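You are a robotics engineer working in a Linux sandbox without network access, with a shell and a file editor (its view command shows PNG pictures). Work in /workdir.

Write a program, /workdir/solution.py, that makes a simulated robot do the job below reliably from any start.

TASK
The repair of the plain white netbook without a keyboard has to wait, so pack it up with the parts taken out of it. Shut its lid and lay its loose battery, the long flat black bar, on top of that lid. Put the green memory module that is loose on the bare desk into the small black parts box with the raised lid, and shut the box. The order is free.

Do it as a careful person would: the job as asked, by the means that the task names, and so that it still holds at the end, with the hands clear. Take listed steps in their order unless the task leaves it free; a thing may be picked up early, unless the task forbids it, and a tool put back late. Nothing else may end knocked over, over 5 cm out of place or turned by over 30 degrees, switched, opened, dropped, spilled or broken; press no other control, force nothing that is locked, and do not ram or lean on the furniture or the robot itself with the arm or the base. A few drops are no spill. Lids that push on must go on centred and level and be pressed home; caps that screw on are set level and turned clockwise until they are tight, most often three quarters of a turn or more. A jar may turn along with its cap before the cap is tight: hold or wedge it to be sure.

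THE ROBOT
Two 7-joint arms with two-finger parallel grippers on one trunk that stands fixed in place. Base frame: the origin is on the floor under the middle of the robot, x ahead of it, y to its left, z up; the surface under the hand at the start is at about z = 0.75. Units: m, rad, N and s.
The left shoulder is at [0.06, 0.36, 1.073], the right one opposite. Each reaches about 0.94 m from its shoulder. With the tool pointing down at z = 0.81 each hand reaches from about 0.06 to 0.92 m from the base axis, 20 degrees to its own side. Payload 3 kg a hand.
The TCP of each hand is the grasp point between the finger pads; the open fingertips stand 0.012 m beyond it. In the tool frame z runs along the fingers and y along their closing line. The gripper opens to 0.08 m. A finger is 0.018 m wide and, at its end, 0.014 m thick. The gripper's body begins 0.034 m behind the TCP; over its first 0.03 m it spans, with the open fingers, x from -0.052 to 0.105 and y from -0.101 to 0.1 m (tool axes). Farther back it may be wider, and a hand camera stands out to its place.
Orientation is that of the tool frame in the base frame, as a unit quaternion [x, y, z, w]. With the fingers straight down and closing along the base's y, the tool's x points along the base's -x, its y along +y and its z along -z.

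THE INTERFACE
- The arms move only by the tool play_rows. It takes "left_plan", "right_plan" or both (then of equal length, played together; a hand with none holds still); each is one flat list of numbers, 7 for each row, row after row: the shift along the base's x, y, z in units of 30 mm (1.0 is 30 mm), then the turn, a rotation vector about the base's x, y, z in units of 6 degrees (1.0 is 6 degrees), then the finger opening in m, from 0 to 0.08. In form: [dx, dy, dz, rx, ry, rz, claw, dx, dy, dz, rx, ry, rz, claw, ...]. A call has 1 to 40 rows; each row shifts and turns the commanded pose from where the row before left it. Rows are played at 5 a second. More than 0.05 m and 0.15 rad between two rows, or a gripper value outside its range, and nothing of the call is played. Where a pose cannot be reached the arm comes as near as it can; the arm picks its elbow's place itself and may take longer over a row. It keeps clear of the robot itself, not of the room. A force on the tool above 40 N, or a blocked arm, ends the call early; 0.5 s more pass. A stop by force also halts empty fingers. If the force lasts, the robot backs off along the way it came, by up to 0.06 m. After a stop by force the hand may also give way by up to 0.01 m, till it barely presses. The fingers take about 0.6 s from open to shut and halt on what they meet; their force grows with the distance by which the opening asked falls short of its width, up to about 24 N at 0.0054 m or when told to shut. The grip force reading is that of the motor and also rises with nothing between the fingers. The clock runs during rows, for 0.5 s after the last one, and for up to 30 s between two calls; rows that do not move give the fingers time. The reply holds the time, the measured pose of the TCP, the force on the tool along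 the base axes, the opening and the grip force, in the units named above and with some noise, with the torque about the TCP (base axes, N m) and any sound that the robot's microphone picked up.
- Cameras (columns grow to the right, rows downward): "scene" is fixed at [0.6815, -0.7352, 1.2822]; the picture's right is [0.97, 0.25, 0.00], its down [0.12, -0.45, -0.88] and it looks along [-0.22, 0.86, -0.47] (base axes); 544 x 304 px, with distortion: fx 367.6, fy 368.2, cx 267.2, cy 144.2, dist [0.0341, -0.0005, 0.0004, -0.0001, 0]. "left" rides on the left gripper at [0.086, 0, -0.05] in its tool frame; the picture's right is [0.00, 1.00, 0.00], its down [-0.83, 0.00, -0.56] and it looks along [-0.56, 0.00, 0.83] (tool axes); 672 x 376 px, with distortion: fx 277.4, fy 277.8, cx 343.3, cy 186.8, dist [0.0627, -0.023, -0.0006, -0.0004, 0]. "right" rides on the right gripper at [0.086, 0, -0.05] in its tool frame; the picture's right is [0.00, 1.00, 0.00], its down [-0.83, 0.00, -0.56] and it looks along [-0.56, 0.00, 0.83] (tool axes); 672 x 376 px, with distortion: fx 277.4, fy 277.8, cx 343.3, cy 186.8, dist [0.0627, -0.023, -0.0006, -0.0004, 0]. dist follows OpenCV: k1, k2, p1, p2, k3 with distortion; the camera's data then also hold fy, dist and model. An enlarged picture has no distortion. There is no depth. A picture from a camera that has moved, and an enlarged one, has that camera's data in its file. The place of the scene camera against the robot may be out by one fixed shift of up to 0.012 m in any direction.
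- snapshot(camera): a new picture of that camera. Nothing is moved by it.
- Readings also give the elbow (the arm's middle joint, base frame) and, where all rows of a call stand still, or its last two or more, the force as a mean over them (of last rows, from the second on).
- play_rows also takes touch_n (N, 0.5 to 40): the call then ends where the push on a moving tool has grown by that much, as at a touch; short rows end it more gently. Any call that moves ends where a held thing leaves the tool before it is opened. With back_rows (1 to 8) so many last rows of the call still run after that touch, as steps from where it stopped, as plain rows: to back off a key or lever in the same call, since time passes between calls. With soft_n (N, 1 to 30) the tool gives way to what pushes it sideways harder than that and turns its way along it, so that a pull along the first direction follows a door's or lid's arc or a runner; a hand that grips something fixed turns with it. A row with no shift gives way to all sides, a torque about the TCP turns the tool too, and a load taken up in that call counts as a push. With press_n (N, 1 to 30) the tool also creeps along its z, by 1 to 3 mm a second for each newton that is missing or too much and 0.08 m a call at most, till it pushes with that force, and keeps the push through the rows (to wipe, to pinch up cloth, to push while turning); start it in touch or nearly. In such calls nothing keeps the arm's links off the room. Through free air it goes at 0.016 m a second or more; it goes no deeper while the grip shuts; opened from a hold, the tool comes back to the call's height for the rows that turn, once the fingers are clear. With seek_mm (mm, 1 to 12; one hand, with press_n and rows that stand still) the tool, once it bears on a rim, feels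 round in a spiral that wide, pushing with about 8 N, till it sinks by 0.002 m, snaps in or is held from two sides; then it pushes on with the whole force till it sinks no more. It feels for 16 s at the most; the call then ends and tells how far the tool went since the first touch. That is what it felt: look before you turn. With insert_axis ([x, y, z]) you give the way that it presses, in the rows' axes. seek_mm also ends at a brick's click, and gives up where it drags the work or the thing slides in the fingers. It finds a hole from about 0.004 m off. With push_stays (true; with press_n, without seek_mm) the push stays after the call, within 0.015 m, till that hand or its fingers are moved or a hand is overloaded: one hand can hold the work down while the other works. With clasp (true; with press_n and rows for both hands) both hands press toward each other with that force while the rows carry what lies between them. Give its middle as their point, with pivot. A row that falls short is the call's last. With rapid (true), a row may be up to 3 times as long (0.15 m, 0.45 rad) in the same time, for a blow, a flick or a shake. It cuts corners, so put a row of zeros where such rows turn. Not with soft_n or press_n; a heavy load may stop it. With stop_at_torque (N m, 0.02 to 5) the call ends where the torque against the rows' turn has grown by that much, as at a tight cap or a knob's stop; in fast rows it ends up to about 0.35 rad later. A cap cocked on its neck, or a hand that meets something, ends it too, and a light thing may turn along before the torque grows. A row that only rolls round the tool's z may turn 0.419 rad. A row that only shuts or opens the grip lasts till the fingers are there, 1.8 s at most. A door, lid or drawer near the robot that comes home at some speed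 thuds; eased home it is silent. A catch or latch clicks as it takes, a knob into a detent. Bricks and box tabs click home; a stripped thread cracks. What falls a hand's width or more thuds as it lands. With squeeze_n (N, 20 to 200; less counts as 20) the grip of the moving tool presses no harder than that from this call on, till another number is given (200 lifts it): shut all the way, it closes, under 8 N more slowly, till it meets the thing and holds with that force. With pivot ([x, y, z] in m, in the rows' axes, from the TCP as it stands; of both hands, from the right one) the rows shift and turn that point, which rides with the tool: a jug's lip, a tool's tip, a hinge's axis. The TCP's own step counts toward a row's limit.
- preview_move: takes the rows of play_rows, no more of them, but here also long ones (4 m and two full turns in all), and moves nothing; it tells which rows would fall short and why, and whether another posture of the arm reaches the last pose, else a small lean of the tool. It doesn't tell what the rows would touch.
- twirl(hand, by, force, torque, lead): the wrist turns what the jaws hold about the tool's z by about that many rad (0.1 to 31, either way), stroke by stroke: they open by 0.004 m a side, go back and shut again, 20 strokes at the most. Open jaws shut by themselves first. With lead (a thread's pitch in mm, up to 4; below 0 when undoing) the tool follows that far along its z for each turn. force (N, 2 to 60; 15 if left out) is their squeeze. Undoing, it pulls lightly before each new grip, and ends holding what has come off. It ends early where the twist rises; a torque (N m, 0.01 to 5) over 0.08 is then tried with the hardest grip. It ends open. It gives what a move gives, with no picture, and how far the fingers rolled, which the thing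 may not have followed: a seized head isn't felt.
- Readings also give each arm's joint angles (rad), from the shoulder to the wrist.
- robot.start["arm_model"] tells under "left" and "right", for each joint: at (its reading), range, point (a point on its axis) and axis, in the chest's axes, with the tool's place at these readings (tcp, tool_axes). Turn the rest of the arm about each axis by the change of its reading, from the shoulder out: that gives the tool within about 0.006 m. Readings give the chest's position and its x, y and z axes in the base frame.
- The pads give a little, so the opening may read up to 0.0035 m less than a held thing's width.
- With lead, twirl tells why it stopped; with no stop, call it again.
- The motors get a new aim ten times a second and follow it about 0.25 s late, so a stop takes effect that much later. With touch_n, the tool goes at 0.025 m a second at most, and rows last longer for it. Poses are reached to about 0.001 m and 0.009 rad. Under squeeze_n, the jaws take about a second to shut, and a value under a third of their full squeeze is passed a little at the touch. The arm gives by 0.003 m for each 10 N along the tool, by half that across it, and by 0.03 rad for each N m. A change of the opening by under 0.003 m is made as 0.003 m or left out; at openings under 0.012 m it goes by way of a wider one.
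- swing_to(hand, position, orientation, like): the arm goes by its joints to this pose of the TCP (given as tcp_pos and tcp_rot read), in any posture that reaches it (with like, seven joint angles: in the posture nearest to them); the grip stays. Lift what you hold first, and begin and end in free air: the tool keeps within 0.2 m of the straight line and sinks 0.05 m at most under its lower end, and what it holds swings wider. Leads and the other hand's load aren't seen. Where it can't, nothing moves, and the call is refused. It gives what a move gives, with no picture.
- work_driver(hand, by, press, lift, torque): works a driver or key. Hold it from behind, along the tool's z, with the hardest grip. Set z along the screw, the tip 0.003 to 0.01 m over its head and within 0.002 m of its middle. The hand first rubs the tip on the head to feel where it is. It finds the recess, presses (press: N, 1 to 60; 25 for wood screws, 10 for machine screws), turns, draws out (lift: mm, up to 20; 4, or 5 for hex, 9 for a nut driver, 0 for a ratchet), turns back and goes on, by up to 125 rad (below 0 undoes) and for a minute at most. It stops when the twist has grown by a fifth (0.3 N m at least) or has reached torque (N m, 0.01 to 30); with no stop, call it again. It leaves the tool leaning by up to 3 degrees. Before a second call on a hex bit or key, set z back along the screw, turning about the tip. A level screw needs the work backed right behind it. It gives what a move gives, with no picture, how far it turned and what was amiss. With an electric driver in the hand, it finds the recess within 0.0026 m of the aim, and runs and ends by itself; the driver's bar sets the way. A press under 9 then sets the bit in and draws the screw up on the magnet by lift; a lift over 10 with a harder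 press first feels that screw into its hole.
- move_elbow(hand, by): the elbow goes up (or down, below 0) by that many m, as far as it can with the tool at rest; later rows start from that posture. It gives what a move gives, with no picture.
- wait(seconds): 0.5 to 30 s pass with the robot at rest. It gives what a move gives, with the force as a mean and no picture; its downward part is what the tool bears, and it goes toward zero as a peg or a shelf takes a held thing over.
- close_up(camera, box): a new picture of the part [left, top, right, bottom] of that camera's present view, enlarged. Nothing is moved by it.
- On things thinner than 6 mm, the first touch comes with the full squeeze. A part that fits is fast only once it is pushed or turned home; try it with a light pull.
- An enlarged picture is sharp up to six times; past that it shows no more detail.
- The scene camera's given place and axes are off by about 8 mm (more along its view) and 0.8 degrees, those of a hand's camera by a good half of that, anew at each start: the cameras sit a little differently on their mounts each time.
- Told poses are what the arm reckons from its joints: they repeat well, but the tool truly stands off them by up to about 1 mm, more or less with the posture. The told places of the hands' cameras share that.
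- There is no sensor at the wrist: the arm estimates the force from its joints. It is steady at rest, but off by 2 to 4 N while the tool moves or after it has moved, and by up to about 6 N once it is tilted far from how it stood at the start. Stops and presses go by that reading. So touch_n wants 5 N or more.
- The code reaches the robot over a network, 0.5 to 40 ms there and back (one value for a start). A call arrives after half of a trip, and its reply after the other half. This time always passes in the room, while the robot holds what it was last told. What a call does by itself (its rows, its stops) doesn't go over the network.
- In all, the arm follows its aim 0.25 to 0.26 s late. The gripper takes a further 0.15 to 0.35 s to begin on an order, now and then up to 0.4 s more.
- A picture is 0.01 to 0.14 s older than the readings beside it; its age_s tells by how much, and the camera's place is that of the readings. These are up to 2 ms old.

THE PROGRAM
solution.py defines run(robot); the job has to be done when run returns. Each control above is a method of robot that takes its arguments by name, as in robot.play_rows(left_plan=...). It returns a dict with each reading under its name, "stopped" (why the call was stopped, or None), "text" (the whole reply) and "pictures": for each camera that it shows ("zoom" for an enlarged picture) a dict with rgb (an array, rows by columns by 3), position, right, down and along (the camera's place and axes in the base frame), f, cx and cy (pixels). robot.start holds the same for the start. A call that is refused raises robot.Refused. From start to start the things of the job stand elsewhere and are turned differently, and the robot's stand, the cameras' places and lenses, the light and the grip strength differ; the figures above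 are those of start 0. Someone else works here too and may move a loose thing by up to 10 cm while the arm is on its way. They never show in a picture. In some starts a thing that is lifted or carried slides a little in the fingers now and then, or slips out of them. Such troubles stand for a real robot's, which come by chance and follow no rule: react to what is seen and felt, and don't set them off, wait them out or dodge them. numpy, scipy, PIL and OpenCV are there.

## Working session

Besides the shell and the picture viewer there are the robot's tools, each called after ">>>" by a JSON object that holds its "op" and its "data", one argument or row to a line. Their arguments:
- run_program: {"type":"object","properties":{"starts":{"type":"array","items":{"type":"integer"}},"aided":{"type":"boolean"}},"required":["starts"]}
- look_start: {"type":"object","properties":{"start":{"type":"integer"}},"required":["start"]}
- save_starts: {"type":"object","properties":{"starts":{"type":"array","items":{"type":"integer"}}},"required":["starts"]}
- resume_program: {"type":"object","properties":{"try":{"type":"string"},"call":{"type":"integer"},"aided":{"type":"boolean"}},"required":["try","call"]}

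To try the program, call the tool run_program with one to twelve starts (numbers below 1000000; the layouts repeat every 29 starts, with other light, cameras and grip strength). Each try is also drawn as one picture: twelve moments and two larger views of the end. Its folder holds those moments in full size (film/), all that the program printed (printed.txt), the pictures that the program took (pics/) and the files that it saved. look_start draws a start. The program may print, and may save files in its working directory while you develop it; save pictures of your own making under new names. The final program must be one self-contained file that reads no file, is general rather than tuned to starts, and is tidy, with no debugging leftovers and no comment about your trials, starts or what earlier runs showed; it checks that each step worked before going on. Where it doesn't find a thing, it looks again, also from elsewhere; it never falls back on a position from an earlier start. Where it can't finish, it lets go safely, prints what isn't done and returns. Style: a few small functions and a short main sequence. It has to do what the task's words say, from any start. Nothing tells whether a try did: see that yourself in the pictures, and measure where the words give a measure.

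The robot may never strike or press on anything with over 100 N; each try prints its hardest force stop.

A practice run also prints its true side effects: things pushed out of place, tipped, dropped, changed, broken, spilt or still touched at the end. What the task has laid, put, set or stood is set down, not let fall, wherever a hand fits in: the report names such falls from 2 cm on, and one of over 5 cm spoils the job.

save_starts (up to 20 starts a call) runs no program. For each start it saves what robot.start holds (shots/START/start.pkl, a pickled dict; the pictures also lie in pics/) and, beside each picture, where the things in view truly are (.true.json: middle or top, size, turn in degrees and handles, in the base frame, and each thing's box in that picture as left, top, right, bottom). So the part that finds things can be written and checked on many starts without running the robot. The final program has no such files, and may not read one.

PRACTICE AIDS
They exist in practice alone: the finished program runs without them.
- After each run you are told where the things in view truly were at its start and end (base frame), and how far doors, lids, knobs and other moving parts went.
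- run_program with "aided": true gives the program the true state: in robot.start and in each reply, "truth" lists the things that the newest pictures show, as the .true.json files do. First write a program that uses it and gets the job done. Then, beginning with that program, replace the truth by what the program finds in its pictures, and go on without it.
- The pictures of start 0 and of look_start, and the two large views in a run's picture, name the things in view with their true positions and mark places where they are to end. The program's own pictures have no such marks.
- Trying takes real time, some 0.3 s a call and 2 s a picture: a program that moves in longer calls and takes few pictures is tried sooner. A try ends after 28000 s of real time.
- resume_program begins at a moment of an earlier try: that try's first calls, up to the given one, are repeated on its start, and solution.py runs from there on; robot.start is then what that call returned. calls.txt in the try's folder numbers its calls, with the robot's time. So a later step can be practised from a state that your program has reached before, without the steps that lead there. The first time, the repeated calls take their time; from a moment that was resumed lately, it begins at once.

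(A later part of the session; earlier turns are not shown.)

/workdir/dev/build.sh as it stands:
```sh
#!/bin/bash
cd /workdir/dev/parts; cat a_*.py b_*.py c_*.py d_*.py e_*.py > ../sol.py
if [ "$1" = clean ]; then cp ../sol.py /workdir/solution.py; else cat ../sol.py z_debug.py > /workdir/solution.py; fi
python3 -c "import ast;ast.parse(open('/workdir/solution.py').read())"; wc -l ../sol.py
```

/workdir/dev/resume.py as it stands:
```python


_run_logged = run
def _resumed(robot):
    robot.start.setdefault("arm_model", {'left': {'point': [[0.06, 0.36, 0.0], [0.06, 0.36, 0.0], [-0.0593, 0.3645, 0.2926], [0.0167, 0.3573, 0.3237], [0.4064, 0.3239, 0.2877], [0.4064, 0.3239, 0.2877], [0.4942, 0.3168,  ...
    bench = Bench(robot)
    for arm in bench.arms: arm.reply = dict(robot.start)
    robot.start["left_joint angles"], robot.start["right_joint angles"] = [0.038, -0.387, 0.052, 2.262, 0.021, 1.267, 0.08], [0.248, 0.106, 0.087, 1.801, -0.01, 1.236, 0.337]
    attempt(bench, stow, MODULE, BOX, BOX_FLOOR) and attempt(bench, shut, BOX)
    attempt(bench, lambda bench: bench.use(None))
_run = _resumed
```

>>> {"op": "resume_program", "data": {
  "try": "048_start711",
  "call": 72
}}

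```text
start 711: the program ran to its end; ended at 461 s after 79 calls; force stops 0; side effects: none; picture: runs/049_start711/film.png
truly, at the start (base frame, m): plain netbook lid middle [0.448, 0.272, 0.843], turned to 134.3 degrees (shut 0.0, open 115.0); netbook battery middle [0.55, -0.225, 0.759], turned 0.0 degrees; plain netbook middle [0.32, 0.202, 0.761], turned -61.0 degrees; memory module middle [0.34, -0.15, 0.752], turned -90.0 degrees; parts box middle [0.763, -0.036, 0.765], turned 94.0 degrees; parts box lid middle [0.697, -0.041, 0.835], turned to 100.0 degrees (shut 0.0, open 105.0); tuning dial middle [0.678, 0.142, 0.869], turned to 60.0 degrees (shut 0.0, open 240.0); disc lid middle [0.689, 0.232, 0.865], turned to -0.0 degrees (shut 0.0, open 80.0); volume dial middle [0.678, 0.322, 0.869], turned to 60.0 degrees (shut 0.0, open 240.0); play button middle [0.706, 0.144, 0.863], slid to -0.0 (shut 0.0, open 0.002); plain netbook power button middle [0.428, 0.139, 0.776], slid to -0.0 (shut 0.0, open 0.001); mode switch middle [0.705, 0.329, 0.866], slid to 0.0 (shut 0.0, open 0.018); cd radio middle [0.682, 0.232, 0.806], turned -90.0 degrees; stickered netbook lid middle [0.498, -0.032, 0.782], turned to -0.0 degrees (shut 0.0, open 115.0); carrying handle middle [0.754, 0.232, 0.85], turned to -0.0 degrees (shut 0.0, open 90.0); stickered netbook top cover middle [0.493, -0.033, 0.765], turned -80.0 degrees
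truly, at the end (base frame, m): plain netbook lid middle [0.318, 0.2, 0.783], turned to -0.0 degrees (shut 0.0, open 115.0); netbook battery middle [0.293, 0.22, 0.796], turned -41.0 degrees; plain netbook middle [0.319, 0.2, 0.761], turned -62.0 degrees; memory module middle [0.763, -0.037, 0.759], turned 5.0 degrees; parts box middle [0.764, -0.041, 0.765], turned 94.0 degrees; parts box lid middle [0.765, -0.041, 0.783], turned to -0.0 degrees (shut 0.0, open 105.0); toothbrush middle [0.392, -0.533, 0.756], turned 21.0 degrees; dusting brush middle [0.368, -0.481, 0.756], turned 23.0 degrees; long flat screwdriver middle [0.434, -0.566, 0.763], turned 30.0 degrees; charging plug middle [0.586, -0.46, 0.756], turned 8.0 degrees; screw tin middle [0.393, -0.286, 0.764], turned -90.0 degrees; volume dial middle [0.678, 0.322, 0.869], turned to 60.0 degrees (shut 0.0, open 240.0); precision screwdriver middle [0.58, -0.334, 0.761], turned -90.0 degrees; spare netbook keyboard middle [0.335, -0.78, 0.752], turned -86.0 degrees; power supply switch middle [0.721, -0.397, 0.837], turned to -12.0 degrees (shut -12.0, open 12.0)
truly, parts that move: plain netbook lid turns from 0 (shut) to 115 (open) degrees: 134.3 at the start, -0 to 134.3 on the way, -0 at the end; parts box lid turns from 0 (shut) to 105 (open) degrees: 100 at the start, -0 to 100.1 on the way, -0 at the end; tuning dial turns from 0 (shut) to 240 (open) degrees: 60 at the start, 60 to 60 on the way, 60 at the end; disc lid turns from 0 (shut) to 80 (open) degrees: -0 at the start, -0 to -0 on the way, -0 at the end; volume dial turns from 0 (shut) to 240 (open) degrees: 60 at the start, 60 to 60 on the way, 60 at the end; play button slides from 0 (shut) to 2 (open) mm: -0 at the start, -0 to -0 on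 the way, -0 at the end; plain netbook power button slides from 0 (shut) to 1 (open) mm: -0 at the start, -0 to -0 on the way, -0 at the end; mode switch slides from 0 (shut) to 18 (open) mm: 0 at the start, 0 to 0 on the way, 0 at the end
```

```bash
cd /workdir/dev; sed 's/attempt(bench, stow, MODULE, BOX, BOX_FLOOR) and attempt(bench, shut, BOX)/attempt(bench, stow, BATTERY, NETBOOK._replace(angles=(0,)), NETBOOK.top)/' resume.py > resume_bat.py; ./build.sh; cat resume_bat.py >> ../solution.py; grep -l "force stops" /dev/null; for f in ../runs/*/log.txt; do grep -H "passed its limit" $f | cut -c1-250; done | grep -v PRINT | tail -20
```

```text
733 ../sol.py
../runs/010_start203/log.txt:  240 play right t 402.1 {'touch_n': 6} at [ 0.342 -0.171  0.763  1.585  0.001  0.004] F [1.7, 0.8, -0.7] open 0.054 stopped in row 12 (right hand): the force on the tool passed its limit  
../runs/016_start408/log.txt:   89 play left t 106.9 {'touch_n': 12} at [ 0.321  0.196  0.8    0.376 -0.019  0.037] F [-0.3, 3.6, 2.4] open 0.0 stopped in row 13 (left hand): the force on the tool passed its limit   
../runs/016_start414/log.txt:  160 play right t 172.9 {'touch_n': 6} at [ 0.601 -0.23   0.762 -0.002  0.004  0.002] F [0.6, -0.7, 1.6] open 0.0619 stopped in row 14 (right hand): the force on the tool passed its limit  
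../runs/023_start580/log.txt:  401 play right t 304.6 {'touch_n': 6} at [ 0.343 -0.158  0.763  1.576  0.001  0.001] F [0.6, 0.7, 0.1] open 0.0539 stopped in row 12 (right hand): the force on the tool passed its limit  
../runs/023_start595/log.txt:  374 play right t 309.6 {} at [ 0.342 -0.161  0.765  1.564  0.003 -0.   ] F [-0.6, 1.0, 1.9] open 0.0304 stopped in row 1 (right hand): the force on the tool passed its limit   
../runs/023_start601/log.txt:  401 play right t 312.1 {} at [ 0.444 -0.138  0.767  1.128 -0.086 -0.187] F [-0.1, -1.2, 0.3] open 0.0 stopped in row 1 (right hand): the force on the tool passed its limit   
../runs/024_start582/log.txt:  132 play left t 109.2 {'touch_n': 12} at [ 0.32   0.198  0.801  0.641 -0.028  0.022] F [-2.1, 3.9, 1.7] open 0.0094 stopped in row 12 (left hand): the force on the tool passed its limit   
../runs/024_start591/log.txt:  527 play right t 409.6 {'touch_n': 6} at [ 0.327 -0.084  0.762  1.559  0.001 -0.001] F [-0.3, 0.4, -0.6] open 0.054 stopped in row 12 (right hand): the force on the tool passed its limit  
../runs/024_start599/log.txt:  424 play right t 313.3 {'touch_n': 6} at [ 0.342 -0.16   0.762  1.574  0.    -0.   ] F [-0.2, -0.1, 0.8] open 0.054 stopped in row 11 (right hand): the force on the tool passed its limit  
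../runs/029_start608/log.txt:  151 play left t 106.1 {'touch_n': 12} at [ 0.321  0.2    0.801 -2.784 -0.026  0.02 ] F [-0.1, 3.1, -1.1] open 0.0094 stopped in row 13 (left hand): the force on the tool passed its limit   THUD
../runs/036_start653/log.txt:   29 play right t 379.8 {'press_n': 8} at [ 0.361 -0.132  0.766  1.543  0.001 -0.001] F [0.7, 0.2, -1.9] open 0.0 stopped in row 2 (right hand): the force on the tool passed its limit   
../runs/042_start653/log.txt:   16 play right t 358.1 {} at [ 0.353 -0.112  0.766  1.697  0.003  0.   ] F [0.7, -0.5, 1.7] open 0.0 stopped in row 5 (right hand): the force on the tool passed its limit   
../runs/042_start653/log.txt:   32 play right t 399.7 {} at [ 0.344 -0.15   0.768  1.571  0.003  0.399] F [1.3, 0.9, -0.2] open 0.0 stopped in row 5 (right hand): the force on the tool passed its limit   
../runs/042_start653/log.txt:   39 play right t 418.6 {'press_n': 9} at [ 0.344 -0.16   0.768  1.571 -0.003  0.401] F [1.3, 1.5, -1.8] open 0.0 stopped in row 6 (right hand): the force on the tool passed its limit   
```

>>> {"op": "resume_program", "data": {
  "try": "048_start711",
  "call": 35
}}

```text
start 711: the program ran to its end; ended at 267 s after 55 calls; force stops 0; side effects: none; picture: runs/050_start711/film.png
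truly, at the start (base frame, m): plain netbook lid middle [0.448, 0.272, 0.843], turned to 134.3 degrees (shut 0.0, open 115.0); netbook battery middle [0.55, -0.225, 0.759], turned 0.0 degrees; plain netbook middle [0.32, 0.202, 0.761], turned -61.0 degrees; memory module middle [0.34, -0.15, 0.752], turned -90.0 degrees; parts box middle [0.763, -0.036, 0.765], turned 94.0 degrees; parts box lid middle [0.697, -0.041, 0.835], turned to 100.0 degrees (shut 0.0, open 105.0); tuning dial middle [0.678, 0.142, 0.869], turned to 60.0 degrees (shut 0.0, open 240.0); disc lid middle [0.689, 0.232, 0.865], turned to -0.0 degrees (shut 0.0, open 80.0); volume dial middle [0.678, 0.322, 0.869], turned to 60.0 degrees (shut 0.0, open 240.0); play button middle [0.706, 0.144, 0.863], slid to -0.0 (shut 0.0, open 0.002); plain netbook power button middle [0.428, 0.139, 0.776], slid to -0.0 (shut 0.0, open 0.001); mode switch middle [0.705, 0.329, 0.866], slid to 0.0 (shut 0.0, open 0.018); cd radio middle [0.682, 0.232, 0.806], turned -90.0 degrees; stickered netbook lid middle [0.498, -0.032, 0.782], turned to -0.0 degrees (shut 0.0, open 115.0); carrying handle middle [0.754, 0.232, 0.85], turned to -0.0 degrees (shut 0.0, open 90.0); stickered netbook top cover middle [0.493, -0.033, 0.765], turned -80.0 degrees
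truly, at the end (base frame, m): plain netbook lid middle [0.318, 0.2, 0.783], turned to -0.0 degrees (shut 0.0, open 115.0); netbook battery middle [0.294, 0.221, 0.796], turned -41.0 degrees; plain netbook middle [0.319, 0.2, 0.761], turned -62.0 degrees; memory module middle [0.34, -0.15, 0.752], turned -90.0 degrees; parts box middle [0.763, -0.036, 0.765], turned 94.0 degrees; parts box lid middle [0.697, -0.041, 0.835], turned to 100.0 degrees (shut 0.0, open 105.0); toothbrush middle [0.392, -0.533, 0.756], turned 21.0 degrees; dusting brush middle [0.368, -0.481, 0.756], turned 23.0 degrees; long flat screwdriver middle [0.434, -0.566, 0.763], turned 30.0 degrees; touchpad connector strip middle [0.374, 0.434, 0.75], turned -38.0 degrees; charging plug middle [0.586, -0.46, 0.756], turned 8.0 degrees; screw tin middle [0.393, -0.286, 0.764], turned -90.0 degrees; volume dial middle [0.678, 0.322, 0.869], turned to 60.0 degrees (shut 0.0, open 240.0); precision screwdriver middle [0.58, -0.334, 0.761], turned -90.0 degrees; voltage dial middle [0.723, -0.472, 0.842], turned to 0.0 degrees (shut 0.0, open 240.0); spare netbook keyboard middle [0.335, -0.78, 0.752], turned -86.0 degrees
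truly, parts that move: plain netbook lid turns from 0 (shut) to 115 (open) degrees: 134.3 at the start, -0 to 134.3 on the way, -0 at the end; parts box lid turns from 0 (shut) to 105 (open) degrees: 100 at the start, 100 to 100 on the way, 100 at the end; tuning dial turns from 0 (shut) to 240 (open) degrees: 60 at the start, 60 to 60 on the way, 60 at the end; disc lid turns from 0 (shut) to 80 (open) degrees: -0 at the start, -0 to -0 on the way, -0 at the end; volume dial turns from 0 (shut) to 240 (open) degrees: 60 at the start, 60 to 60 on the way, 60 at the end; play button slides from 0 (shut) to 2 (open) mm: -0 at the start, -0 to -0 on the way, -0 at the end; plain netbook power button slides from 0 (shut) to 1 (open) mm: -0 at the start, -0 to -0 on the way, -0 at the end; mode switch slides from 0 (shut) to 18 (open) mm: 0 at the start, 0 to 0 on the way, 0 at the end
```

```bash
cd /workdir/dev; ./build.sh clean; cmp ../solution.py clean_048.py && echo same
```

```text
733 ../sol.py
same
```

>>> {"op": "run_program", "data": {
  "starts": [715,716,717,718,719,720,721,722,723,724,725,726]
}}

```text
start 715: the program ran to its end; ended at 512 s after 157 calls; force stops 0; side effects: none; picture: runs/051_start715/film.png
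truly, at the start (base frame, m): plain netbook lid middle [0.448, 0.272, 0.843], turned to 134.3 degrees (shut 0.0, open 115.0); netbook battery middle [0.55, -0.225, 0.759], turned 0.0 degrees; plain netbook middle [0.32, 0.202, 0.761], turned -61.0 degrees; memory module middle [0.34, -0.15, 0.752], turned -90.0 degrees; parts box middle [0.825, -0.045, 0.768], turned 21.0 degrees; parts box lid middle [0.796, 0.02, 0.837], turned to 105.0 degrees (shut 0.0, open 105.0); volume dial middle [0.678, 0.322, 0.869], turned to 60.0 degrees (shut 0.0, open 240.0); mode switch middle [0.705, 0.329, 0.866], slid to 0.0 (shut 0.0, open 0.018); disc lid middle [0.689, 0.232, 0.865], turned to -0.0 degrees (shut 0.0, open 80.0); tuning dial middle [0.678, 0.142, 0.869], turned to 60.0 degrees (shut 0.0, open 240.0); play button middle [0.706, 0.144, 0.863], slid to -0.0 (shut 0.0, open 0.002); carrying handle middle [0.754, 0.232, 0.85], turned to -0.0 degrees (shut 0.0, open 90.0); cd radio middle [0.682, 0.232, 0.806], turned -90.0 degrees; power supply switch middle [0.721, -0.397, 0.837], turned to -12.0 degrees (shut -12.0, open 12.0); bench power supply middle [0.755, -0.362, 0.792], turned -91.0 degrees; cross bit middle [0.58, -0.265, 0.758], turned -90.0 degrees
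truly, at the end (base frame, m): plain netbook lid middle [0.318, 0.2, 0.783], turned to -0.0 degrees (shut 0.0, open 115.0); netbook battery middle [0.319, 0.201, 0.797], turned 98.0 degrees; plain netbook middle [0.318, 0.2, 0.761], turned -62.0 degrees; memory module middle [0.835, -0.043, 0.764], turned -74.0 degrees; parts box middle [0.827, -0.046, 0.768], turned 23.0 degrees; parts box lid middle [0.827, -0.046, 0.786], turned to -0.0 degrees (shut 0.0, open 105.0); toothbrush middle [0.392, -0.533, 0.756], turned 21.0 degrees; dusting brush middle [0.368, -0.481, 0.756], turned 23.0 degrees; long flat screwdriver middle [0.434, -0.566, 0.763], turned 30.0 degrees; charging plug middle [0.586, -0.46, 0.756], turned 8.0 degrees; screw tin middle [0.393, -0.286, 0.764], turned -90.0 degrees; volume dial middle [0.678, 0.322, 0.869], turned to 60.0 degrees (shut 0.0, open 240.0); precision screwdriver middle [0.58, -0.336, 0.761], turned -90.0 degrees; voltage dial middle [0.723, -0.472, 0.842], turned to 0.0 degrees (shut 0.0, open 240.0); spare netbook keyboard middle [0.335, -0.78, 0.752], turned -86.0 degrees; power supply switch middle [0.721, -0.397, 0.837], turned to -12.0 degrees (shut -12.0, open 12.0)
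truly, parts that move: plain netbook lid turns from 0 (shut) to 115 (open) degrees: 134.3 at the start, -0 to 134.3 on the way, -0 at the end; parts box lid turns from 0 (shut) to 105 (open) degrees: 105 at the start, -0 to 105 on the way, -0 at the end; volume dial turns from 0 (shut) to 240 (open) degrees: 60 at the start, 60 to 60 on the way, 60 at the end; mode switch slides from 0 (shut) to 18 (open) mm: 0 at the start, 0 to 0 on the way, 0 at the end; disc lid turns from 0 (shut) to 80 (open) degrees: -0 at the start, -0 to -0 on the way, -0 at the end; tuning dial turns from 0 (shut) to 240 (open) degrees: 60 at the start, 60 to 60 on the way, 60 at the end; play button slides from 0 (shut) to 2 (open) mm: -0 at the start, -0 to -0 on the way, -0 at the end; carrying handle turns from 0 (shut) to 90 (open) degrees: -0 at the start, -0 to -0 on the way, -0 at the end
Setback: the left hand lost what it held
Setback: the right hand lost what it held
The memory module has slipped into its place, where no hand gets at it.

start 716: the program ran to its end; ended at 514 s after 160 calls; force stops 0; side effects: none; picture: runs/051_start716/film.png
truly, at the start (base frame, m): plain netbook lid middle [0.498, 0.322, 0.843], turned to 134.3 degrees (shut 0.0, open 115.0); netbook battery middle [0.6, -0.175, 0.759], turned 0.0 degrees; plain netbook middle [0.37, 0.252, 0.761], turned -61.0 degrees; memory module middle [0.39, -0.1, 0.752], turned -90.0 degrees; parts box middle [0.795, 0.04, 0.765], turned -170.0 degrees; parts box lid middle [0.807, -0.025, 0.835], turned to 100.0 degrees (shut 0.0, open 105.0); tuning dial middle [0.728, 0.192, 0.869], turned to 60.0 degrees (shut 0.0, open 240.0); disc lid middle [0.739, 0.282, 0.865], turned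 to -0.0 degrees (shut 0.0, open 80.0); volume dial middle [0.728, 0.372, 0.869], turned to 60.0 degrees (shut 0.0, open 240.0); play button middle [0.756, 0.194, 0.863], slid to -0.0 (shut 0.0, open 0.002); mode switch middle [0.755, 0.379, 0.866], slid to 0.0 (shut 0.0, open 0.018); plain netbook power button middle [0.478, 0.189, 0.776], slid to -0.0 (shut 0.0, open 0.001); stickered netbook lid middle [0.548, 0.018, 0.782], turned to -0.0 degrees (shut 0.0, open 115.0); cd radio middle [0.732, 0.282, 0.806], turned -90.0 degrees; stickered netbook top cover middle [0.543, 0.017, 0.765], turned -80.0 degrees; carrying handle middle [0.804, 0.282, 0.85], turned to -0.0 degrees (shut 0.0, open 90.0)
truly, at the end (base frame, m): plain netbook lid middle [0.368, 0.251, 0.783], turned to -0.0 degrees (shut 0.0, open 115.0); netbook battery middle [0.367, 0.25, 0.797], turned -41.0 degrees; plain netbook middle [0.368, 0.25, 0.761], turned -61.0 degrees; memory module middle [0.798, 0.043, 0.759], turned -94.0 degrees; parts box middle [0.788, 0.043, 0.765], turned -169.0 degrees; parts box lid middle [0.788, 0.044, 0.783], turned to -0.0 degrees (shut 0.0, open 105.0); toothbrush middle [0.442, -0.483, 0.756], turned 21.0 degrees; dusting brush middle [0.418, -0.431, 0.756], turned 23.0 degrees; long flat screwdriver middle [0.484, -0.516, 0.763], turned 30.0 degrees; spare netbook keyboard middle [0.385, -0.73, 0.752], turned -86.0 degrees; plain netbook top cover middle [0.363, 0.248, 0.765], turned -61.0 degrees; charging plug middle [0.636, -0.41, 0.756], turned 8.0 degrees; volume dial middle [0.728, 0.372, 0.869], turned to 60.0 degrees (shut 0.0, open 240.0); carton flap middle [0.631, -0.793, 0.848], turned to -0.0 degrees (shut 0.0, open 120.0); screw tin middle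 [0.443, -0.236, 0.764], turned -90.0 degrees
truly, parts that move: plain netbook lid turns from 0 (shut) to 115 (open) degrees: 134.3 at the start, -0 to 134.3 on the way, -0 at the end; parts box lid turns from 0 (shut) to 105 (open) degrees: 100 at the start, -0 to 100.1 on the way, -0 at the end; tuning dial turns from 0 (shut) to 240 (open) degrees: 60 at the start, 60 to 60 on the way, 60 at the end; disc lid turns from 0 (shut) to 80 (open) degrees: -0 at the start, -0 to -0 on the way, -0 at the end; volume dial turns from 0 (shut) to 240 (open) degrees: 60 at the start, 60 to 60 on the way, 60 at the end; play button slides from 0 (shut) to 2 (open) mm: -0 at the start, -0 to -0 on the way, -0 at the end; mode switch slides from 0 (shut) to 18 (open) mm: 0 at the start, 0 to 0 on the way, 0 at the end; plain netbook power button slides from 0 (shut) to 1 (open) mm: -0 at the start, -0 to -0 on the way, -0 at the end
Setback: the left hand lost what it held

start 717: the program ran to its end; ended at 446 s after 137 calls; force stops 0; side effects: none; picture: runs/051_start717/film.png
truly, at the start (base frame, m): plain netbook lid middle [0.548, 0.272, 0.843], turned to 134.3 degrees (shut 0.0, open 115.0); netbook battery middle [0.65, -0.225, 0.759], turned 0.0 degrees; plain netbook middle [0.42, 0.202, 0.761], turned -61.0 degrees; memory module middle [0.44, -0.15, 0.752], turned -90.0 degrees; parts box middle [0.845, -0.001, 0.765], turned -11.0 degrees; parts box lid middle [0.857, 0.064, 0.835], turned to 100.0 degrees (shut 0.0, open 105.0); plain netbook power button middle [0.528, 0.139, 0.776], slid to -0.0 (shut 0.0, open 0.001); plain netbook top cover middle [0.415, 0.199, 0.765], turned -61.0 degrees; tuning dial middle [0.778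, 0.142, 0.869], turned to 60.0 degrees (shut 0.0, open 240.0); stickered netbook left touchpad button middle [0.502, -0.029, 0.775], slid to -0.0 (shut 0.0, open 0.001); disc lid middle [0.789, 0.232, 0.865], turned to -0.0 degrees (shut 0.0, open 80.0); volume dial middle [0.778, 0.322, 0.869], turned to 60.0 degrees (shut 0.0, open 240.0); stickered netbook lid middle [0.598, -0.032, 0.782], turned to -0.0 degrees (shut 0.0, open 115.0); stickered netbook top cover middle [0.593, -0.033, 0.765], turned -80.0 degrees; play button middle [0.806, 0.144, 0.863], slid to -0.0 (shut 0.0, open 0.002); stickered netbook right touchpad button middle [0.509, -0.069, 0.775], slid to -0.0 (shut 0.0, open 0.001)
truly, at the end (base frame, m): plain netbook lid middle [0.418, 0.2, 0.783], turned to -0.0 degrees (shut 0.0, open 115.0); netbook battery middle [0.418, 0.203, 0.797], turned 98.0 degrees; plain netbook middle [0.419, 0.2, 0.761], turned -62.0 degrees; memory module middle [0.849, -0.003, 0.759], turned -109.0 degrees; parts box middle [0.837, 0.0, 0.765], turned -10.0 degrees; parts box lid middle [0.837, 0.0, 0.783], turned to -0.0 degrees (shut 0.0, open 105.0); toothbrush middle [0.492, -0.533, 0.756], turned 21.0 degrees; dusting brush middle [0.468, -0.481, 0.756], turned 23.0 degrees; long flat screwdriver middle [0.534, -0.566, 0.763], turned 30.0 degrees; screw tin middle [0.493, -0.286, 0.764], turned -90.0 degrees; spare netbook keyboard middle [0.435, -0.78, 0.752], turned -86.0 degrees
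truly, parts that move: plain netbook lid turns from 0 (shut) to 115 (open) degrees: 134.3 at the start, -0 to 134.3 on the way, -0 at the end; parts box lid turns from 0 (shut) to 105 (open) degrees: 100 at the start, -0 to 100.1 on the way, -0 at the end; plain netbook power button slides from 0 (shut) to 1 (open) mm: -0 at the start, -0 to -0 on the way, -0 at the end; tuning dial turns from 0 (shut) to 240 (open) degrees: 60 at the start, 60 to 60 on the way, 60 at the end; stickered netbook left touchpad button slides from 0 (shut) to 1 (open) mm: -0 at the start, -0 to -0 on the way, -0 at the end; disc lid turns from 0 (shut) to 80 (open) degrees: -0 at the start, -0 to -0 on the way, -0 at the end; volume dial turns from 0 (shut) to 240 (open) degrees: 60 at the start, 60 to 60 on the way, 60 at the end; stickered netbook lid turns from 0 (shut) to 115 (open) degrees: -0 at the start, -0 to -0 on the way, -0 at the end

start 718: the program ran to its end; ended at 445 s after 137 calls; force stops 0; side effects: none; picture: runs/051_start718/film.png
truly, at the start (base frame, m): plain netbook lid middle [0.548, 0.272, 0.843], turned to 134.3 degrees (shut 0.0, open 115.0); netbook battery middle [0.65, -0.225, 0.759], turned 0.0 degrees; plain netbook middle [0.42, 0.202, 0.761], turned -61.0 degrees; memory module middle [0.44, -0.15, 0.752], turned -90.0 degrees; parts box middle [0.835, -0.056, 0.765], turned -10.0 degrees; parts box lid middle [0.846, 0.009, 0.835], turned to 100.0 degrees (shut 0.0, open 105.0); disc lid middle [0.789, 0.232, 0.865], turned to -0.0 degrees (shut 0.0, open 80.0); volume dial middle [0.778, 0.322, 0.869], turned to 60.0 degrees (shut 0.0, open 240.0); tuning dial middle [0.778, 0.142, 0.869], turned to 60.0 degrees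 (shut 0.0, open 240.0); mode switch middle [0.805, 0.329, 0.866], slid to 0.0 (shut 0.0, open 0.018); play button middle [0.806, 0.144, 0.863], slid to -0.0 (shut 0.0, open 0.002); plain netbook power button middle [0.528, 0.139, 0.776], slid to -0.0 (shut 0.0, open 0.001); stickered netbook right touchpad button middle [0.509, -0.069, 0.775], slid to -0.0 (shut 0.0, open 0.001); stickered netbook lid middle [0.598, -0.032, 0.782], turned to -0.0 degrees (shut 0.0, open 115.0); screw tin middle [0.493, -0.286, 0.764], turned -90.0 degrees; stickered netbook top cover middle [0.593, -0.033, 0.765], turned -80.0 degrees
truly, at the end (base frame, m): plain netbook lid middle [0.418, 0.201, 0.783], turned to -0.0 degrees (shut 0.0, open 115.0); plain netbook middle [0.418, 0.2, 0.761], turned -62.0 degrees; memory module middle [0.836, -0.056, 0.759], turned -100.0 degrees; parts box middle [0.823, -0.054, 0.765], turned -9.0 degrees; parts box lid middle [0.823, -0.055, 0.783], turned to -0.0 degrees (shut 0.0, open 105.0); toothbrush middle [0.492, -0.533, 0.756], turned 21.0 degrees; dusting brush middle [0.468, -0.481, 0.756], turned 23.0 degrees; touchpad connector strip middle [0.474, 0.434, 0.75], turned -38.0 degrees; long flat screwdriver middle [0.534, -0.566, 0.763], turned 30.0 degrees; screw tin middle [0.493, -0.286, 0.764], turned -90.0 degrees; spare netbook keyboard middle [0.435, -0.78, 0.752], turned -86.0 degrees
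truly, parts that move: plain netbook lid turns from 0 (shut) to 115 (open) degrees: 134.3 at the start, -0 to 134.3 on the way, -0 at the end; parts box lid turns from 0 (shut) to 105 (open) degrees: 100 at the start, -0 to 100.1 on the way, -0 at the end; disc lid turns from 0 (shut) to 80 (open) degrees: -0 at the start, -0 to -0 on the way, -0 at the end; volume dial turns from 0 (shut) to 240 (open) degrees: 60 at the start, 60 to 60 on the way, 60 at the end; tuning dial turns from 0 (shut) to 240 (open) degrees: 60 at the start, 60 to 60 on the way, 60 at the end; mode switch slides from 0 (shut) to 18 (open) mm: 0 at the start, 0 to 0 on the way, 0 at the end; play button slides from 0 (shut) to 2 (open) mm: -0 at the start, -0 to -0 on the way, -0 at the end; plain netbook power button slides from 0 (shut) to 1 (open) mm: -0 at the start, -0 to -0 on the way, -0 at the end

start 719: the program ran to its end; ended at 536 s after 167 calls; force stops 1, the hardest at 40 N; side effects: none; picture: runs/051_start719/film.png
truly, at the start (base frame, m): plain netbook lid middle [0.448, 0.272, 0.843], turned to 134.3 degrees (shut 0.0, open 115.0); netbook battery middle [0.55, -0.225, 0.759], turned 0.0 degrees; plain netbook middle [0.32, 0.202, 0.761], turned -61.0 degrees; memory module middle [0.34, -0.15, 0.752], turned -90.0 degrees; parts box middle [0.731, -0.017, 0.765], turned 101.0 degrees; parts box lid middle [0.666, -0.03, 0.835], turned to 100.0 degrees (shut 0.0, open 105.0); volume dial middle [0.678, 0.322, 0.869], turned to 60.0 degrees (shut 0.0, open 240.0); disc lid middle [0.689, 0.232, 0.865], turned to -0.0 degrees (shut 0.0, open 80.0); tuning dial middle [0.678, 0.142, 0.869], turned to 60.0 degrees (shut 0.0, open 240.0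); mode switch middle [0.705, 0.329, 0.866], slid to 0.0 (shut 0.0, open 0.018); play button middle [0.706, 0.144, 0.863], slid to -0.0 (shut 0.0, open 0.002); carrying handle middle [0.754, 0.232, 0.85], turned to -0.0 degrees (shut 0.0, open 90.0); cd radio middle [0.682, 0.232, 0.806], turned -90.0 degrees; plain netbook power button middle [0.428, 0.139, 0.776], slid to -0.0 (shut 0.0, open 0.001); stickered netbook lid middle [0.498, -0.032, 0.782], turned to -0.0 degrees (shut 0.0, open 115.0); stickered netbook top cover middle [0.493, -0.033, 0.765], turned -80.0 degrees
truly, at the end (base frame, m): plain netbook lid middle [0.318, 0.2, 0.783], turned to -0.0 degrees (shut 0.0, open 115.0); netbook battery middle [0.317, 0.199, 0.797], turned -41.0 degrees; plain netbook middle [0.318, 0.2, 0.761], turned -61.0 degrees; memory module middle [0.732, -0.018, 0.759], turned -160.0 degrees; parts box middle [0.732, -0.013, 0.765], turned 101.0 degrees; parts box lid middle [0.732, -0.013, 0.783], turned to -0.0 degrees (shut 0.0, open 105.0); toothbrush middle [0.392, -0.533, 0.756], turned 21.0 degrees; dusting brush middle [0.368, -0.481, 0.756], turned 23.0 degrees; long flat screwdriver middle [0.434, -0.566, 0.763], turned 30.0 degrees; charging plug middle [0.586, -0.46, 0.756], turned 8.0 degrees; screw tin middle [0.393, -0.286, 0.764], turned -90.0 degrees; volume dial middle [0.678, 0.322, 0.869], turned to 60.0 degrees (shut 0.0, open 240.0); precision screwdriver middle [0.58, -0.334, 0.761], turned -90.0 degrees; spare netbook keyboard middle [0.335, -0.78, 0.752], turned -86.0 degrees; mode switch middle [0.705, 0.329, 0.866], slid to 0.0 (shut 0.0, open 0.018); power supply switch middle [0.721, -0.397, 0.837], turned to -12.0 degrees (shut -12.0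, open 12.0)
truly, parts that move: plain netbook lid turns from 0 (shut) to 115 (open) degrees: 134.3 at the start, -0 to 134.3 on the way, -0 at the end; parts box lid turns from 0 (shut) to 105 (open) degrees: 100 at the start, -0 to 100.1 on the way, -0 at the end; volume dial turns from 0 (shut) to 240 (open) degrees: 60 at the start, 60 to 60 on the way, 60 at the end; disc lid turns from 0 (shut) to 80 (open) degrees: -0 at the start, -0 to -0 on the way, -0 at the end; tuning dial turns from 0 (shut) to 240 (open) degrees: 60 at the start, 60 to 60 on the way, 60 at the end; mode switch slides from 0 (shut) to 18 (open) mm: 0 at the start, 0 to 0 on the way, 0 at the end; play button slides from 0 (shut) to 2 (open) mm: -0 at the start, -0 to -0 on the way, -0 at the end; carrying handle turns from 0 (shut) to 90 (open) degrees: -0 at the start, -0 to -0 on the way, -0 at the end
Setback: the memory module is not in the fingers

start 720: the program ran to its end; ended at 452 s after 137 calls; force stops 0; side effects: none; picture: runs/051_start720/film.png
truly, at the start (base frame, m): plain netbook lid middle [0.448, 0.272, 0.843], turned to 134.3 degrees (shut 0.0, open 115.0); netbook battery middle [0.55, -0.225, 0.759], turned 0.0 degrees; plain netbook middle [0.32, 0.202, 0.761], turned -61.0 degrees; memory module middle [0.34, -0.15, 0.752], turned -90.0 degrees; parts box middle [0.805, -0.005, 0.766], turned 4.0 degrees; parts box lid middle [0.799, 0.063, 0.836], turned to 101.9 degrees (shut 0.0, open 105.0); volume dial middle [0.678, 0.322, 0.869], turned to 60.0 degrees (shut 0.0, open 240.0); mode switch middle [0.705, 0.329, 0.866], slid to 0.0 (shut 0.0, open 0.018); disc lid middle [0.689, 0.232, 0.865], turned to -0.0 degrees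 (shut 0.0, open 80.0); tuning dial middle [0.678, 0.142, 0.869], turned to 60.0 degrees (shut 0.0, open 240.0); carrying handle middle [0.754, 0.232, 0.85], turned to -0.0 degrees (shut 0.0, open 90.0); play button middle [0.706, 0.144, 0.863], slid to -0.0 (shut 0.0, open 0.002); cd radio middle [0.682, 0.232, 0.806], turned -90.0 degrees; stickered netbook lid middle [0.498, -0.032, 0.782], turned to -0.0 degrees (shut 0.0, open 115.0); stickered netbook top cover middle [0.493, -0.033, 0.765], turned -80.0 degrees; cross bit middle [0.58, -0.265, 0.758], turned -90.0 degrees
truly, at the end (base frame, m): plain netbook lid middle [0.318, 0.2, 0.783], turned to -0.0 degrees (shut 0.0, open 115.0); netbook battery middle [0.315, 0.198, 0.797], turned -42.0 degrees; plain netbook middle [0.318, 0.2, 0.761], turned -62.0 degrees; memory module middle [0.809, -0.005, 0.76], turned -86.0 degrees; parts box middle [0.798, -0.006, 0.766], turned 5.0 degrees; parts box lid middle [0.798, -0.006, 0.784], turned to -0.0 degrees (shut 0.0, open 105.0); toothbrush middle [0.392, -0.533, 0.756], turned 21.0 degrees; dusting brush middle [0.368, -0.481, 0.756], turned 23.0 degrees; long flat screwdriver middle [0.434, -0.566, 0.763], turned 30.0 degrees; charging plug middle [0.586, -0.46, 0.756], turned 8.0 degrees; screw tin middle [0.393, -0.286, 0.764], turned -90.0 degrees; precision screwdriver middle [0.58, -0.334, 0.761], turned -90.0 degrees; voltage dial middle [0.723, -0.472, 0.842], turned to 0.0 degrees (shut 0.0, open 240.0); spare netbook keyboard middle [0.335, -0.78, 0.752], turned -86.0 degrees; mode switch middle [0.705, 0.329, 0.866], slid to 0.0 (shut 0.0, open 0.018); power supply switch middle [0.721, -0.397, 0.837], turned to -12.0 degrees (shut -12.0, open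 12.0)
truly, parts that move: plain netbook lid turns from 0 (shut) to 115 (open) degrees: 134.3 at the start, -0 to 134.3 on the way, -0 at the end; parts box lid turns from 0 (shut) to 105 (open) degrees: 101.9 at the start, -0 to 102.1 on the way, -0 at the end; volume dial turns from 0 (shut) to 240 (open) degrees: 60 at the start, 60 to 60 on the way, 60 at the end; mode switch slides from 0 (shut) to 18 (open) mm: 0 at the start, 0 to 0 on the way, 0 at the end; disc lid turns from 0 (shut) to 80 (open) degrees: -0 at the start, -0 to -0 on the way, -0 at the end; tuning dial turns from 0 (shut) to 240 (open) degrees: 60 at the start, 60 to 60 on the way, 60 at the end; carrying handle turns from 0 (shut) to 90 (open) degrees: -0 at the start, -0 to -0 on the way, -0 at the end; play button slides from 0 (shut) to 2 (open) mm: -0 at the start, -0 to -0 on the way, -0 at the end

start 721: the program ran to its end; ended at 437 s after 135 calls; force stops 0; side effects: none; picture: runs/051_start721/film.png
truly, at the start (base frame, m): plain netbook lid middle [0.448, 0.272, 0.843], turned to 134.3 degrees (shut 0.0, open 115.0); netbook battery middle [0.55, -0.225, 0.759], turned 0.0 degrees; plain netbook middle [0.32, 0.202, 0.761], turned -61.0 degrees; memory module middle [0.34, -0.15, 0.752], turned -90.0 degrees; parts box middle [0.748, -0.056, 0.765], turned -175.0 degrees; parts box lid middle [0.754, -0.122, 0.835], turned to 100.0 degrees (shut 0.0, open 105.0); volume dial middle [0.678, 0.322, 0.869], turned to 60.0 degrees (shut 0.0, open 240.0); disc lid middle [0.689, 0.232, 0.865], turned to -0.0 degrees (shut 0.0, open 80.0); mode switch middle [0.705, 0.329, 0.866], slid to 0.0 (shut 0.0, open 0.018); tuning dial middle [0.678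, 0.142, 0.869], turned to 60.0 degrees (shut 0.0, open 240.0); play button middle [0.706, 0.144, 0.863], slid to -0.0 (shut 0.0, open 0.002); carrying handle middle [0.754, 0.232, 0.85], turned to -0.0 degrees (shut 0.0, open 90.0); cd radio middle [0.682, 0.232, 0.806], turned -90.0 degrees; stickered netbook lid middle [0.498, -0.032, 0.782], turned to -0.0 degrees (shut 0.0, open 115.0); cross bit middle [0.58, -0.265, 0.758], turned -90.0 degrees; stickered netbook top cover middle [0.493, -0.033, 0.765], turned -80.0 degrees
truly, at the end (base frame, m): plain netbook lid middle [0.318, 0.201, 0.783], turned to -0.0 degrees (shut 0.0, open 115.0); netbook battery middle [0.317, 0.201, 0.797], turned -41.0 degrees; plain netbook middle [0.318, 0.201, 0.761], turned -61.0 degrees; memory module middle [0.745, -0.054, 0.759], turned -84.0 degrees; parts box middle [0.742, -0.056, 0.765], turned -174.0 degrees; parts box lid middle [0.742, -0.055, 0.783], turned to -0.0 degrees (shut 0.0, open 105.0); toothbrush middle [0.392, -0.533, 0.756], turned 21.0 degrees; dusting brush middle [0.368, -0.481, 0.756], turned 23.0 degrees; long flat screwdriver middle [0.434, -0.566, 0.763], turned 30.0 degrees; charging plug middle [0.586, -0.46, 0.756], turned 8.0 degrees; screw tin middle [0.393, -0.286, 0.764], turned -90.0 degrees; volume dial middle [0.678, 0.322, 0.869], turned to 60.0 degrees (shut 0.0, open 240.0); precision screwdriver middle [0.58, -0.336, 0.761], turned -90.0 degrees; spare netbook keyboard middle [0.335, -0.78, 0.752], turned -86.0 degrees; power supply switch middle [0.721, -0.397, 0.837], turned to -12.0 degrees (shut -12.0, open 12.0)
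truly, parts that move: plain netbook lid turns from 0 (shut) to 115 (open) degrees: 134.3 at the start, -0 to 134.3 on the way, -0 at the end; parts box lid turns from 0 (shut) to 105 (open) degrees: 100 at the start, -0 to 100.1 on the way, -0 at the end; volume dial turns from 0 (shut) to 240 (open) degrees: 60 at the start, 60 to 60 on the way, 60 at the end; disc lid turns from 0 (shut) to 80 (open) degrees: -0 at the start, -0 to -0 on the way, -0 at the end; mode switch slides from 0 (shut) to 18 (open) mm: 0 at the start, 0 to 0 on the way, 0 at the end; tuning dial turns from 0 (shut) to 240 (open) degrees: 60 at the start, 60 to 60 on the way, 60 at the end; play button slides from 0 (shut) to 2 (open) mm: -0 at the start, -0 to -0 on the way, -0 at the end; carrying handle turns from 0 (shut) to 90 (open) degrees: -0 at the start, -0 to -0 on the way, -0 at the end

start 722: the program ran to its end; ended at 435 s after 135 calls; force stops 0; side effects: none; picture: runs/051_start722/film.png
truly, at the start (base frame, m): plain netbook lid middle [0.448, 0.272, 0.843], turned to 134.3 degrees (shut 0.0, open 115.0); netbook battery middle [0.55, -0.225, 0.759], turned 0.0 degrees; plain netbook middle [0.32, 0.202, 0.761], turned -61.0 degrees; memory module middle [0.34, -0.15, 0.752], turned -90.0 degrees; parts box middle [0.837, -0.055, 0.767], turned -132.0 degrees; parts box lid middle [0.887, -0.102, 0.838], turned to 104.0 degrees (shut 0.0, open 105.0); disc lid middle [0.689, 0.232, 0.865], turned to -0.0 degrees (shut 0.0, open 80.0); volume dial middle [0.678, 0.322, 0.869], turned to 60.0 degrees (shut 0.0, open 240.0); tuning dial middle [0.678, 0.142, 0.869], turned to 60.0 degrees (shut 0.0, open 240.0); stickered netbook lid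 middle [0.498, -0.032, 0.782], turned to -0.0 degrees (shut 0.0, open 115.0); mode switch middle [0.705, 0.329, 0.866], slid to 0.0 (shut 0.0, open 0.018); stickered netbook top cover middle [0.493, -0.033, 0.765], turned -80.0 degrees; play button middle [0.706, 0.144, 0.863], slid to -0.0 (shut 0.0, open 0.002); stickered netbook middle [0.505, -0.031, 0.762], turned -80.0 degrees; cross bit middle [0.58, -0.265, 0.758], turned -90.0 degrees; screw tin middle [0.393, -0.286, 0.764], turned -90.0 degrees
truly, at the end (base frame, m): plain netbook lid middle [0.318, 0.201, 0.783], turned to -0.0 degrees (shut 0.0, open 115.0); netbook battery middle [0.317, 0.201, 0.797], turned -61.0 degrees; plain netbook middle [0.318, 0.201, 0.761], turned -61.0 degrees; memory module middle [0.837, -0.051, 0.761], turned 143.0 degrees; parts box middle [0.833, -0.056, 0.767], turned -131.0 degrees; parts box lid middle [0.832, -0.056, 0.784], turned to -0.0 degrees (shut 0.0, open 105.0); toothbrush middle [0.392, -0.533, 0.756], turned 21.0 degrees; dusting brush middle [0.368, -0.481, 0.756], turned 23.0 degrees; long flat screwdriver middle [0.434, -0.566, 0.763], turned 30.0 degrees; charging plug middle [0.586, -0.46, 0.756], turned 8.0 degrees; screw tin middle [0.393, -0.286, 0.764], turned -90.0 degrees; precision screwdriver middle [0.58, -0.334, 0.761], turned -90.0 degrees; voltage dial middle [0.723, -0.472, 0.842], turned to 0.0 degrees (shut 0.0, open 240.0); spare netbook keyboard middle [0.335, -0.78, 0.752], turned -86.0 degrees; power supply switch middle [0.721, -0.397, 0.837], turned to -12.0 degrees (shut -12.0, open 12.0)
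truly, parts that move: plain netbook lid turns from 0 (shut) to 115 (open) degrees: 134.3 at the start, -0 to 134.3 on the way, -0 at the end; parts box lid turns from 0 (shut) to 105 (open) degrees: 104 at the start, -0 to 105 on the way, -0 at the end; disc lid turns from 0 (shut) to 80 (open) degrees: -0 at the start, -0 to -0 on the way, -0 at the end; volume dial turns from 0 (shut) to 240 (open) degrees: 60 at the start, 60 to 60 on the way, 60 at the end; tuning dial turns from 0 (shut) to 240 (open) degrees: 60 at the start, 60 to 60 on the way, 60 at the end; stickered netbook lid turns from 0 (shut) to 115 (open) degrees: -0 at the start, -0 to -0 on the way, -0 at the end; mode switch slides from 0 (shut) to 18 (open) mm: 0 at the start, 0 to 0 on the way, 0 at the end; play button slides from 0 (shut) to 2 (open) mm: -0 at the start, -0 to -0 on the way, -0 at the end

start 723: the program ran to its end; ended at 440 s after 135 calls; force stops 0; side effects: none; picture: runs/051_start723/film.png
truly, at the start (base frame, m): plain netbook lid middle [0.448, 0.272, 0.843], turned to 134.3 degrees (shut 0.0, open 115.0); netbook battery middle [0.55, -0.225, 0.759], turned 0.0 degrees; plain netbook middle [0.32, 0.202, 0.761], turned -61.0 degrees; memory module middle [0.34, -0.15, 0.752], turned -90.0 degrees; parts box middle [0.81, -0.062, 0.767], turned 157.0 degrees; parts box lid middle [0.783, -0.123, 0.836], turned to 99.9 degrees (shut 0.0, open 105.0); volume dial middle [0.678, 0.322, 0.869], turned to 60.0 degrees (shut 0.0, open 240.0); disc lid middle [0.689, 0.232, 0.865], turned to -0.0 degrees (shut 0.0, open 80.0); mode switch middle [0.705, 0.329, 0.866], slid to 0.0 (shut 0.0, open 0.018); tuning dial middle [0.678, 0.142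, 0.869], turned to 60.0 degrees (shut 0.0, open 240.0); play button middle [0.706, 0.144, 0.863], slid to -0.0 (shut 0.0, open 0.002); carrying handle middle [0.754, 0.232, 0.85], turned to -0.0 degrees (shut 0.0, open 90.0); cd radio middle [0.682, 0.232, 0.806], turned -90.0 degrees; power supply switch middle [0.721, -0.397, 0.837], turned to -12.0 degrees (shut -12.0, open 12.0); cross bit middle [0.58, -0.265, 0.758], turned -90.0 degrees; precision screwdriver middle [0.58, -0.334, 0.761], turned -90.0 degrees
truly, at the end (base frame, m): plain netbook lid middle [0.318, 0.2, 0.783], turned to -0.0 degrees (shut 0.0, open 115.0); netbook battery middle [0.317, 0.199, 0.797], turned -41.0 degrees; plain netbook middle [0.318, 0.2, 0.761], turned -62.0 degrees; memory module middle [0.814, -0.061, 0.76], turned 45.0 degrees; parts box middle [0.807, -0.059, 0.767], turned 154.0 degrees; parts box lid middle [0.806, -0.058, 0.784], turned to -0.0 degrees (shut 0.0, open 105.0); toothbrush middle [0.392, -0.533, 0.756], turned 21.0 degrees; dusting brush middle [0.368, -0.481, 0.756], turned 23.0 degrees; long flat screwdriver middle [0.434, -0.566, 0.763], turned 30.0 degrees; charging plug middle [0.586, -0.46, 0.756], turned 8.0 degrees; screw tin middle [0.393, -0.286, 0.764], turned -90.0 degrees; volume dial middle [0.678, 0.322, 0.869], turned to 60.0 degrees (shut 0.0, open 240.0); precision screwdriver middle [0.58, -0.334, 0.761], turned -90.0 degrees; voltage dial middle [0.723, -0.472, 0.842], turned to 0.0 degrees (shut 0.0, open 240.0); spare netbook keyboard middle [0.335, -0.78, 0.752], turned -86.0 degrees; power supply switch middle [0.721, -0.397, 0.837], turned to -12.0 degrees (shut -12.0, open 12.0)
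truly, parts that move: plain netbook lid turns from 0 (shut) to 115 (open) degrees: 134.3 at the start, -0 to 134.3 on the way, -0 at the end; parts box lid turns from 0 (shut) to 105 (open) degrees: 99.9 at the start, -0 to 99.9 on the way, -0 at the end; volume dial turns from 0 (shut) to 240 (open) degrees: 60 at the start, 60 to 60 on the way, 60 at the end; disc lid turns from 0 (shut) to 80 (open) degrees: -0 at the start, -0 to -0 on the way, -0 at the end; mode switch slides from 0 (shut) to 18 (open) mm: 0 at the start, 0 to 0 on the way, 0 at the end; tuning dial turns from 0 (shut) to 240 (open) degrees: 60 at the start, 60 to 60 on the way, 60 at the end; play button slides from 0 (shut) to 2 (open) mm: -0 at the start, -0 to -0 on the way, -0 at the end; carrying handle turns from 0 (shut) to 90 (open) degrees: -0 at the start, -0 to -0 on the way, -0 at the end

start 724: the program ran to its end; ended at 436 s after 135 calls; force stops 0; side effects: none; picture: runs/051_start724/film.png
truly, at the start (base frame, m): plain netbook lid middle [0.448, 0.272, 0.843], turned to 134.3 degrees (shut 0.0, open 115.0); netbook battery middle [0.55, -0.225, 0.759], turned 0.0 degrees; plain netbook middle [0.32, 0.202, 0.761], turned -61.0 degrees; memory module middle [0.34, -0.15, 0.752], turned -90.0 degrees; parts box middle [0.769, -0.024, 0.765], turned 42.0 degrees; parts box lid middle [0.725, 0.025, 0.835], turned to 100.0 degrees (shut 0.0, open 105.0); volume dial middle [0.678, 0.322, 0.869], turned to 60.0 degrees (shut 0.0, open 240.0); disc lid middle [0.689, 0.232, 0.865], turned to -0.0 degrees (shut 0.0, open 80.0); tuning dial middle [0.678, 0.142, 0.869], turned to 60.0 degrees (shut 0.0, open 240.0); mode switch middle [0.705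, 0.329, 0.866], slid to 0.0 (shut 0.0, open 0.018); play button middle [0.706, 0.144, 0.863], slid to -0.0 (shut 0.0, open 0.002); stickered netbook lid middle [0.498, -0.032, 0.782], turned to -0.0 degrees (shut 0.0, open 115.0); cd radio middle [0.682, 0.232, 0.806], turned -90.0 degrees; cross bit middle [0.58, -0.265, 0.758], turned -90.0 degrees; stickered netbook top cover middle [0.493, -0.033, 0.765], turned -80.0 degrees; plain netbook power button middle [0.428, 0.139, 0.776], slid to -0.0 (shut 0.0, open 0.001)
truly, at the end (base frame, m): plain netbook lid middle [0.318, 0.2, 0.783], turned to -0.0 degrees (shut 0.0, open 115.0); netbook battery middle [0.316, 0.2, 0.797], turned -42.0 degrees; plain netbook middle [0.318, 0.2, 0.761], turned -62.0 degrees; memory module middle [0.768, -0.024, 0.759], turned -47.0 degrees; parts box middle [0.765, -0.028, 0.765], turned 42.0 degrees; parts box lid middle [0.766, -0.028, 0.783], turned to -0.0 degrees (shut 0.0, open 105.0); toothbrush middle [0.392, -0.533, 0.756], turned 21.0 degrees; dusting brush middle [0.368, -0.481, 0.756], turned 23.0 degrees; long flat screwdriver middle [0.434, -0.566, 0.763], turned 30.0 degrees; charging plug middle [0.586, -0.46, 0.756], turned 8.0 degrees; screw tin middle [0.393, -0.286, 0.764], turned -90.0 degrees; volume dial middle [0.678, 0.322, 0.869], turned to 60.0 degrees (shut 0.0, open 240.0); precision screwdriver middle [0.58, -0.334, 0.761], turned -90.0 degrees; spare netbook keyboard middle [0.335, -0.78, 0.752], turned -86.0 degrees; mode switch middle [0.705, 0.329, 0.866], slid to 0.0 (shut 0.0, open 0.018); power supply switch middle [0.721, -0.397, 0.837], turned to -12.0 degrees (shut -12.0, open 12.0)
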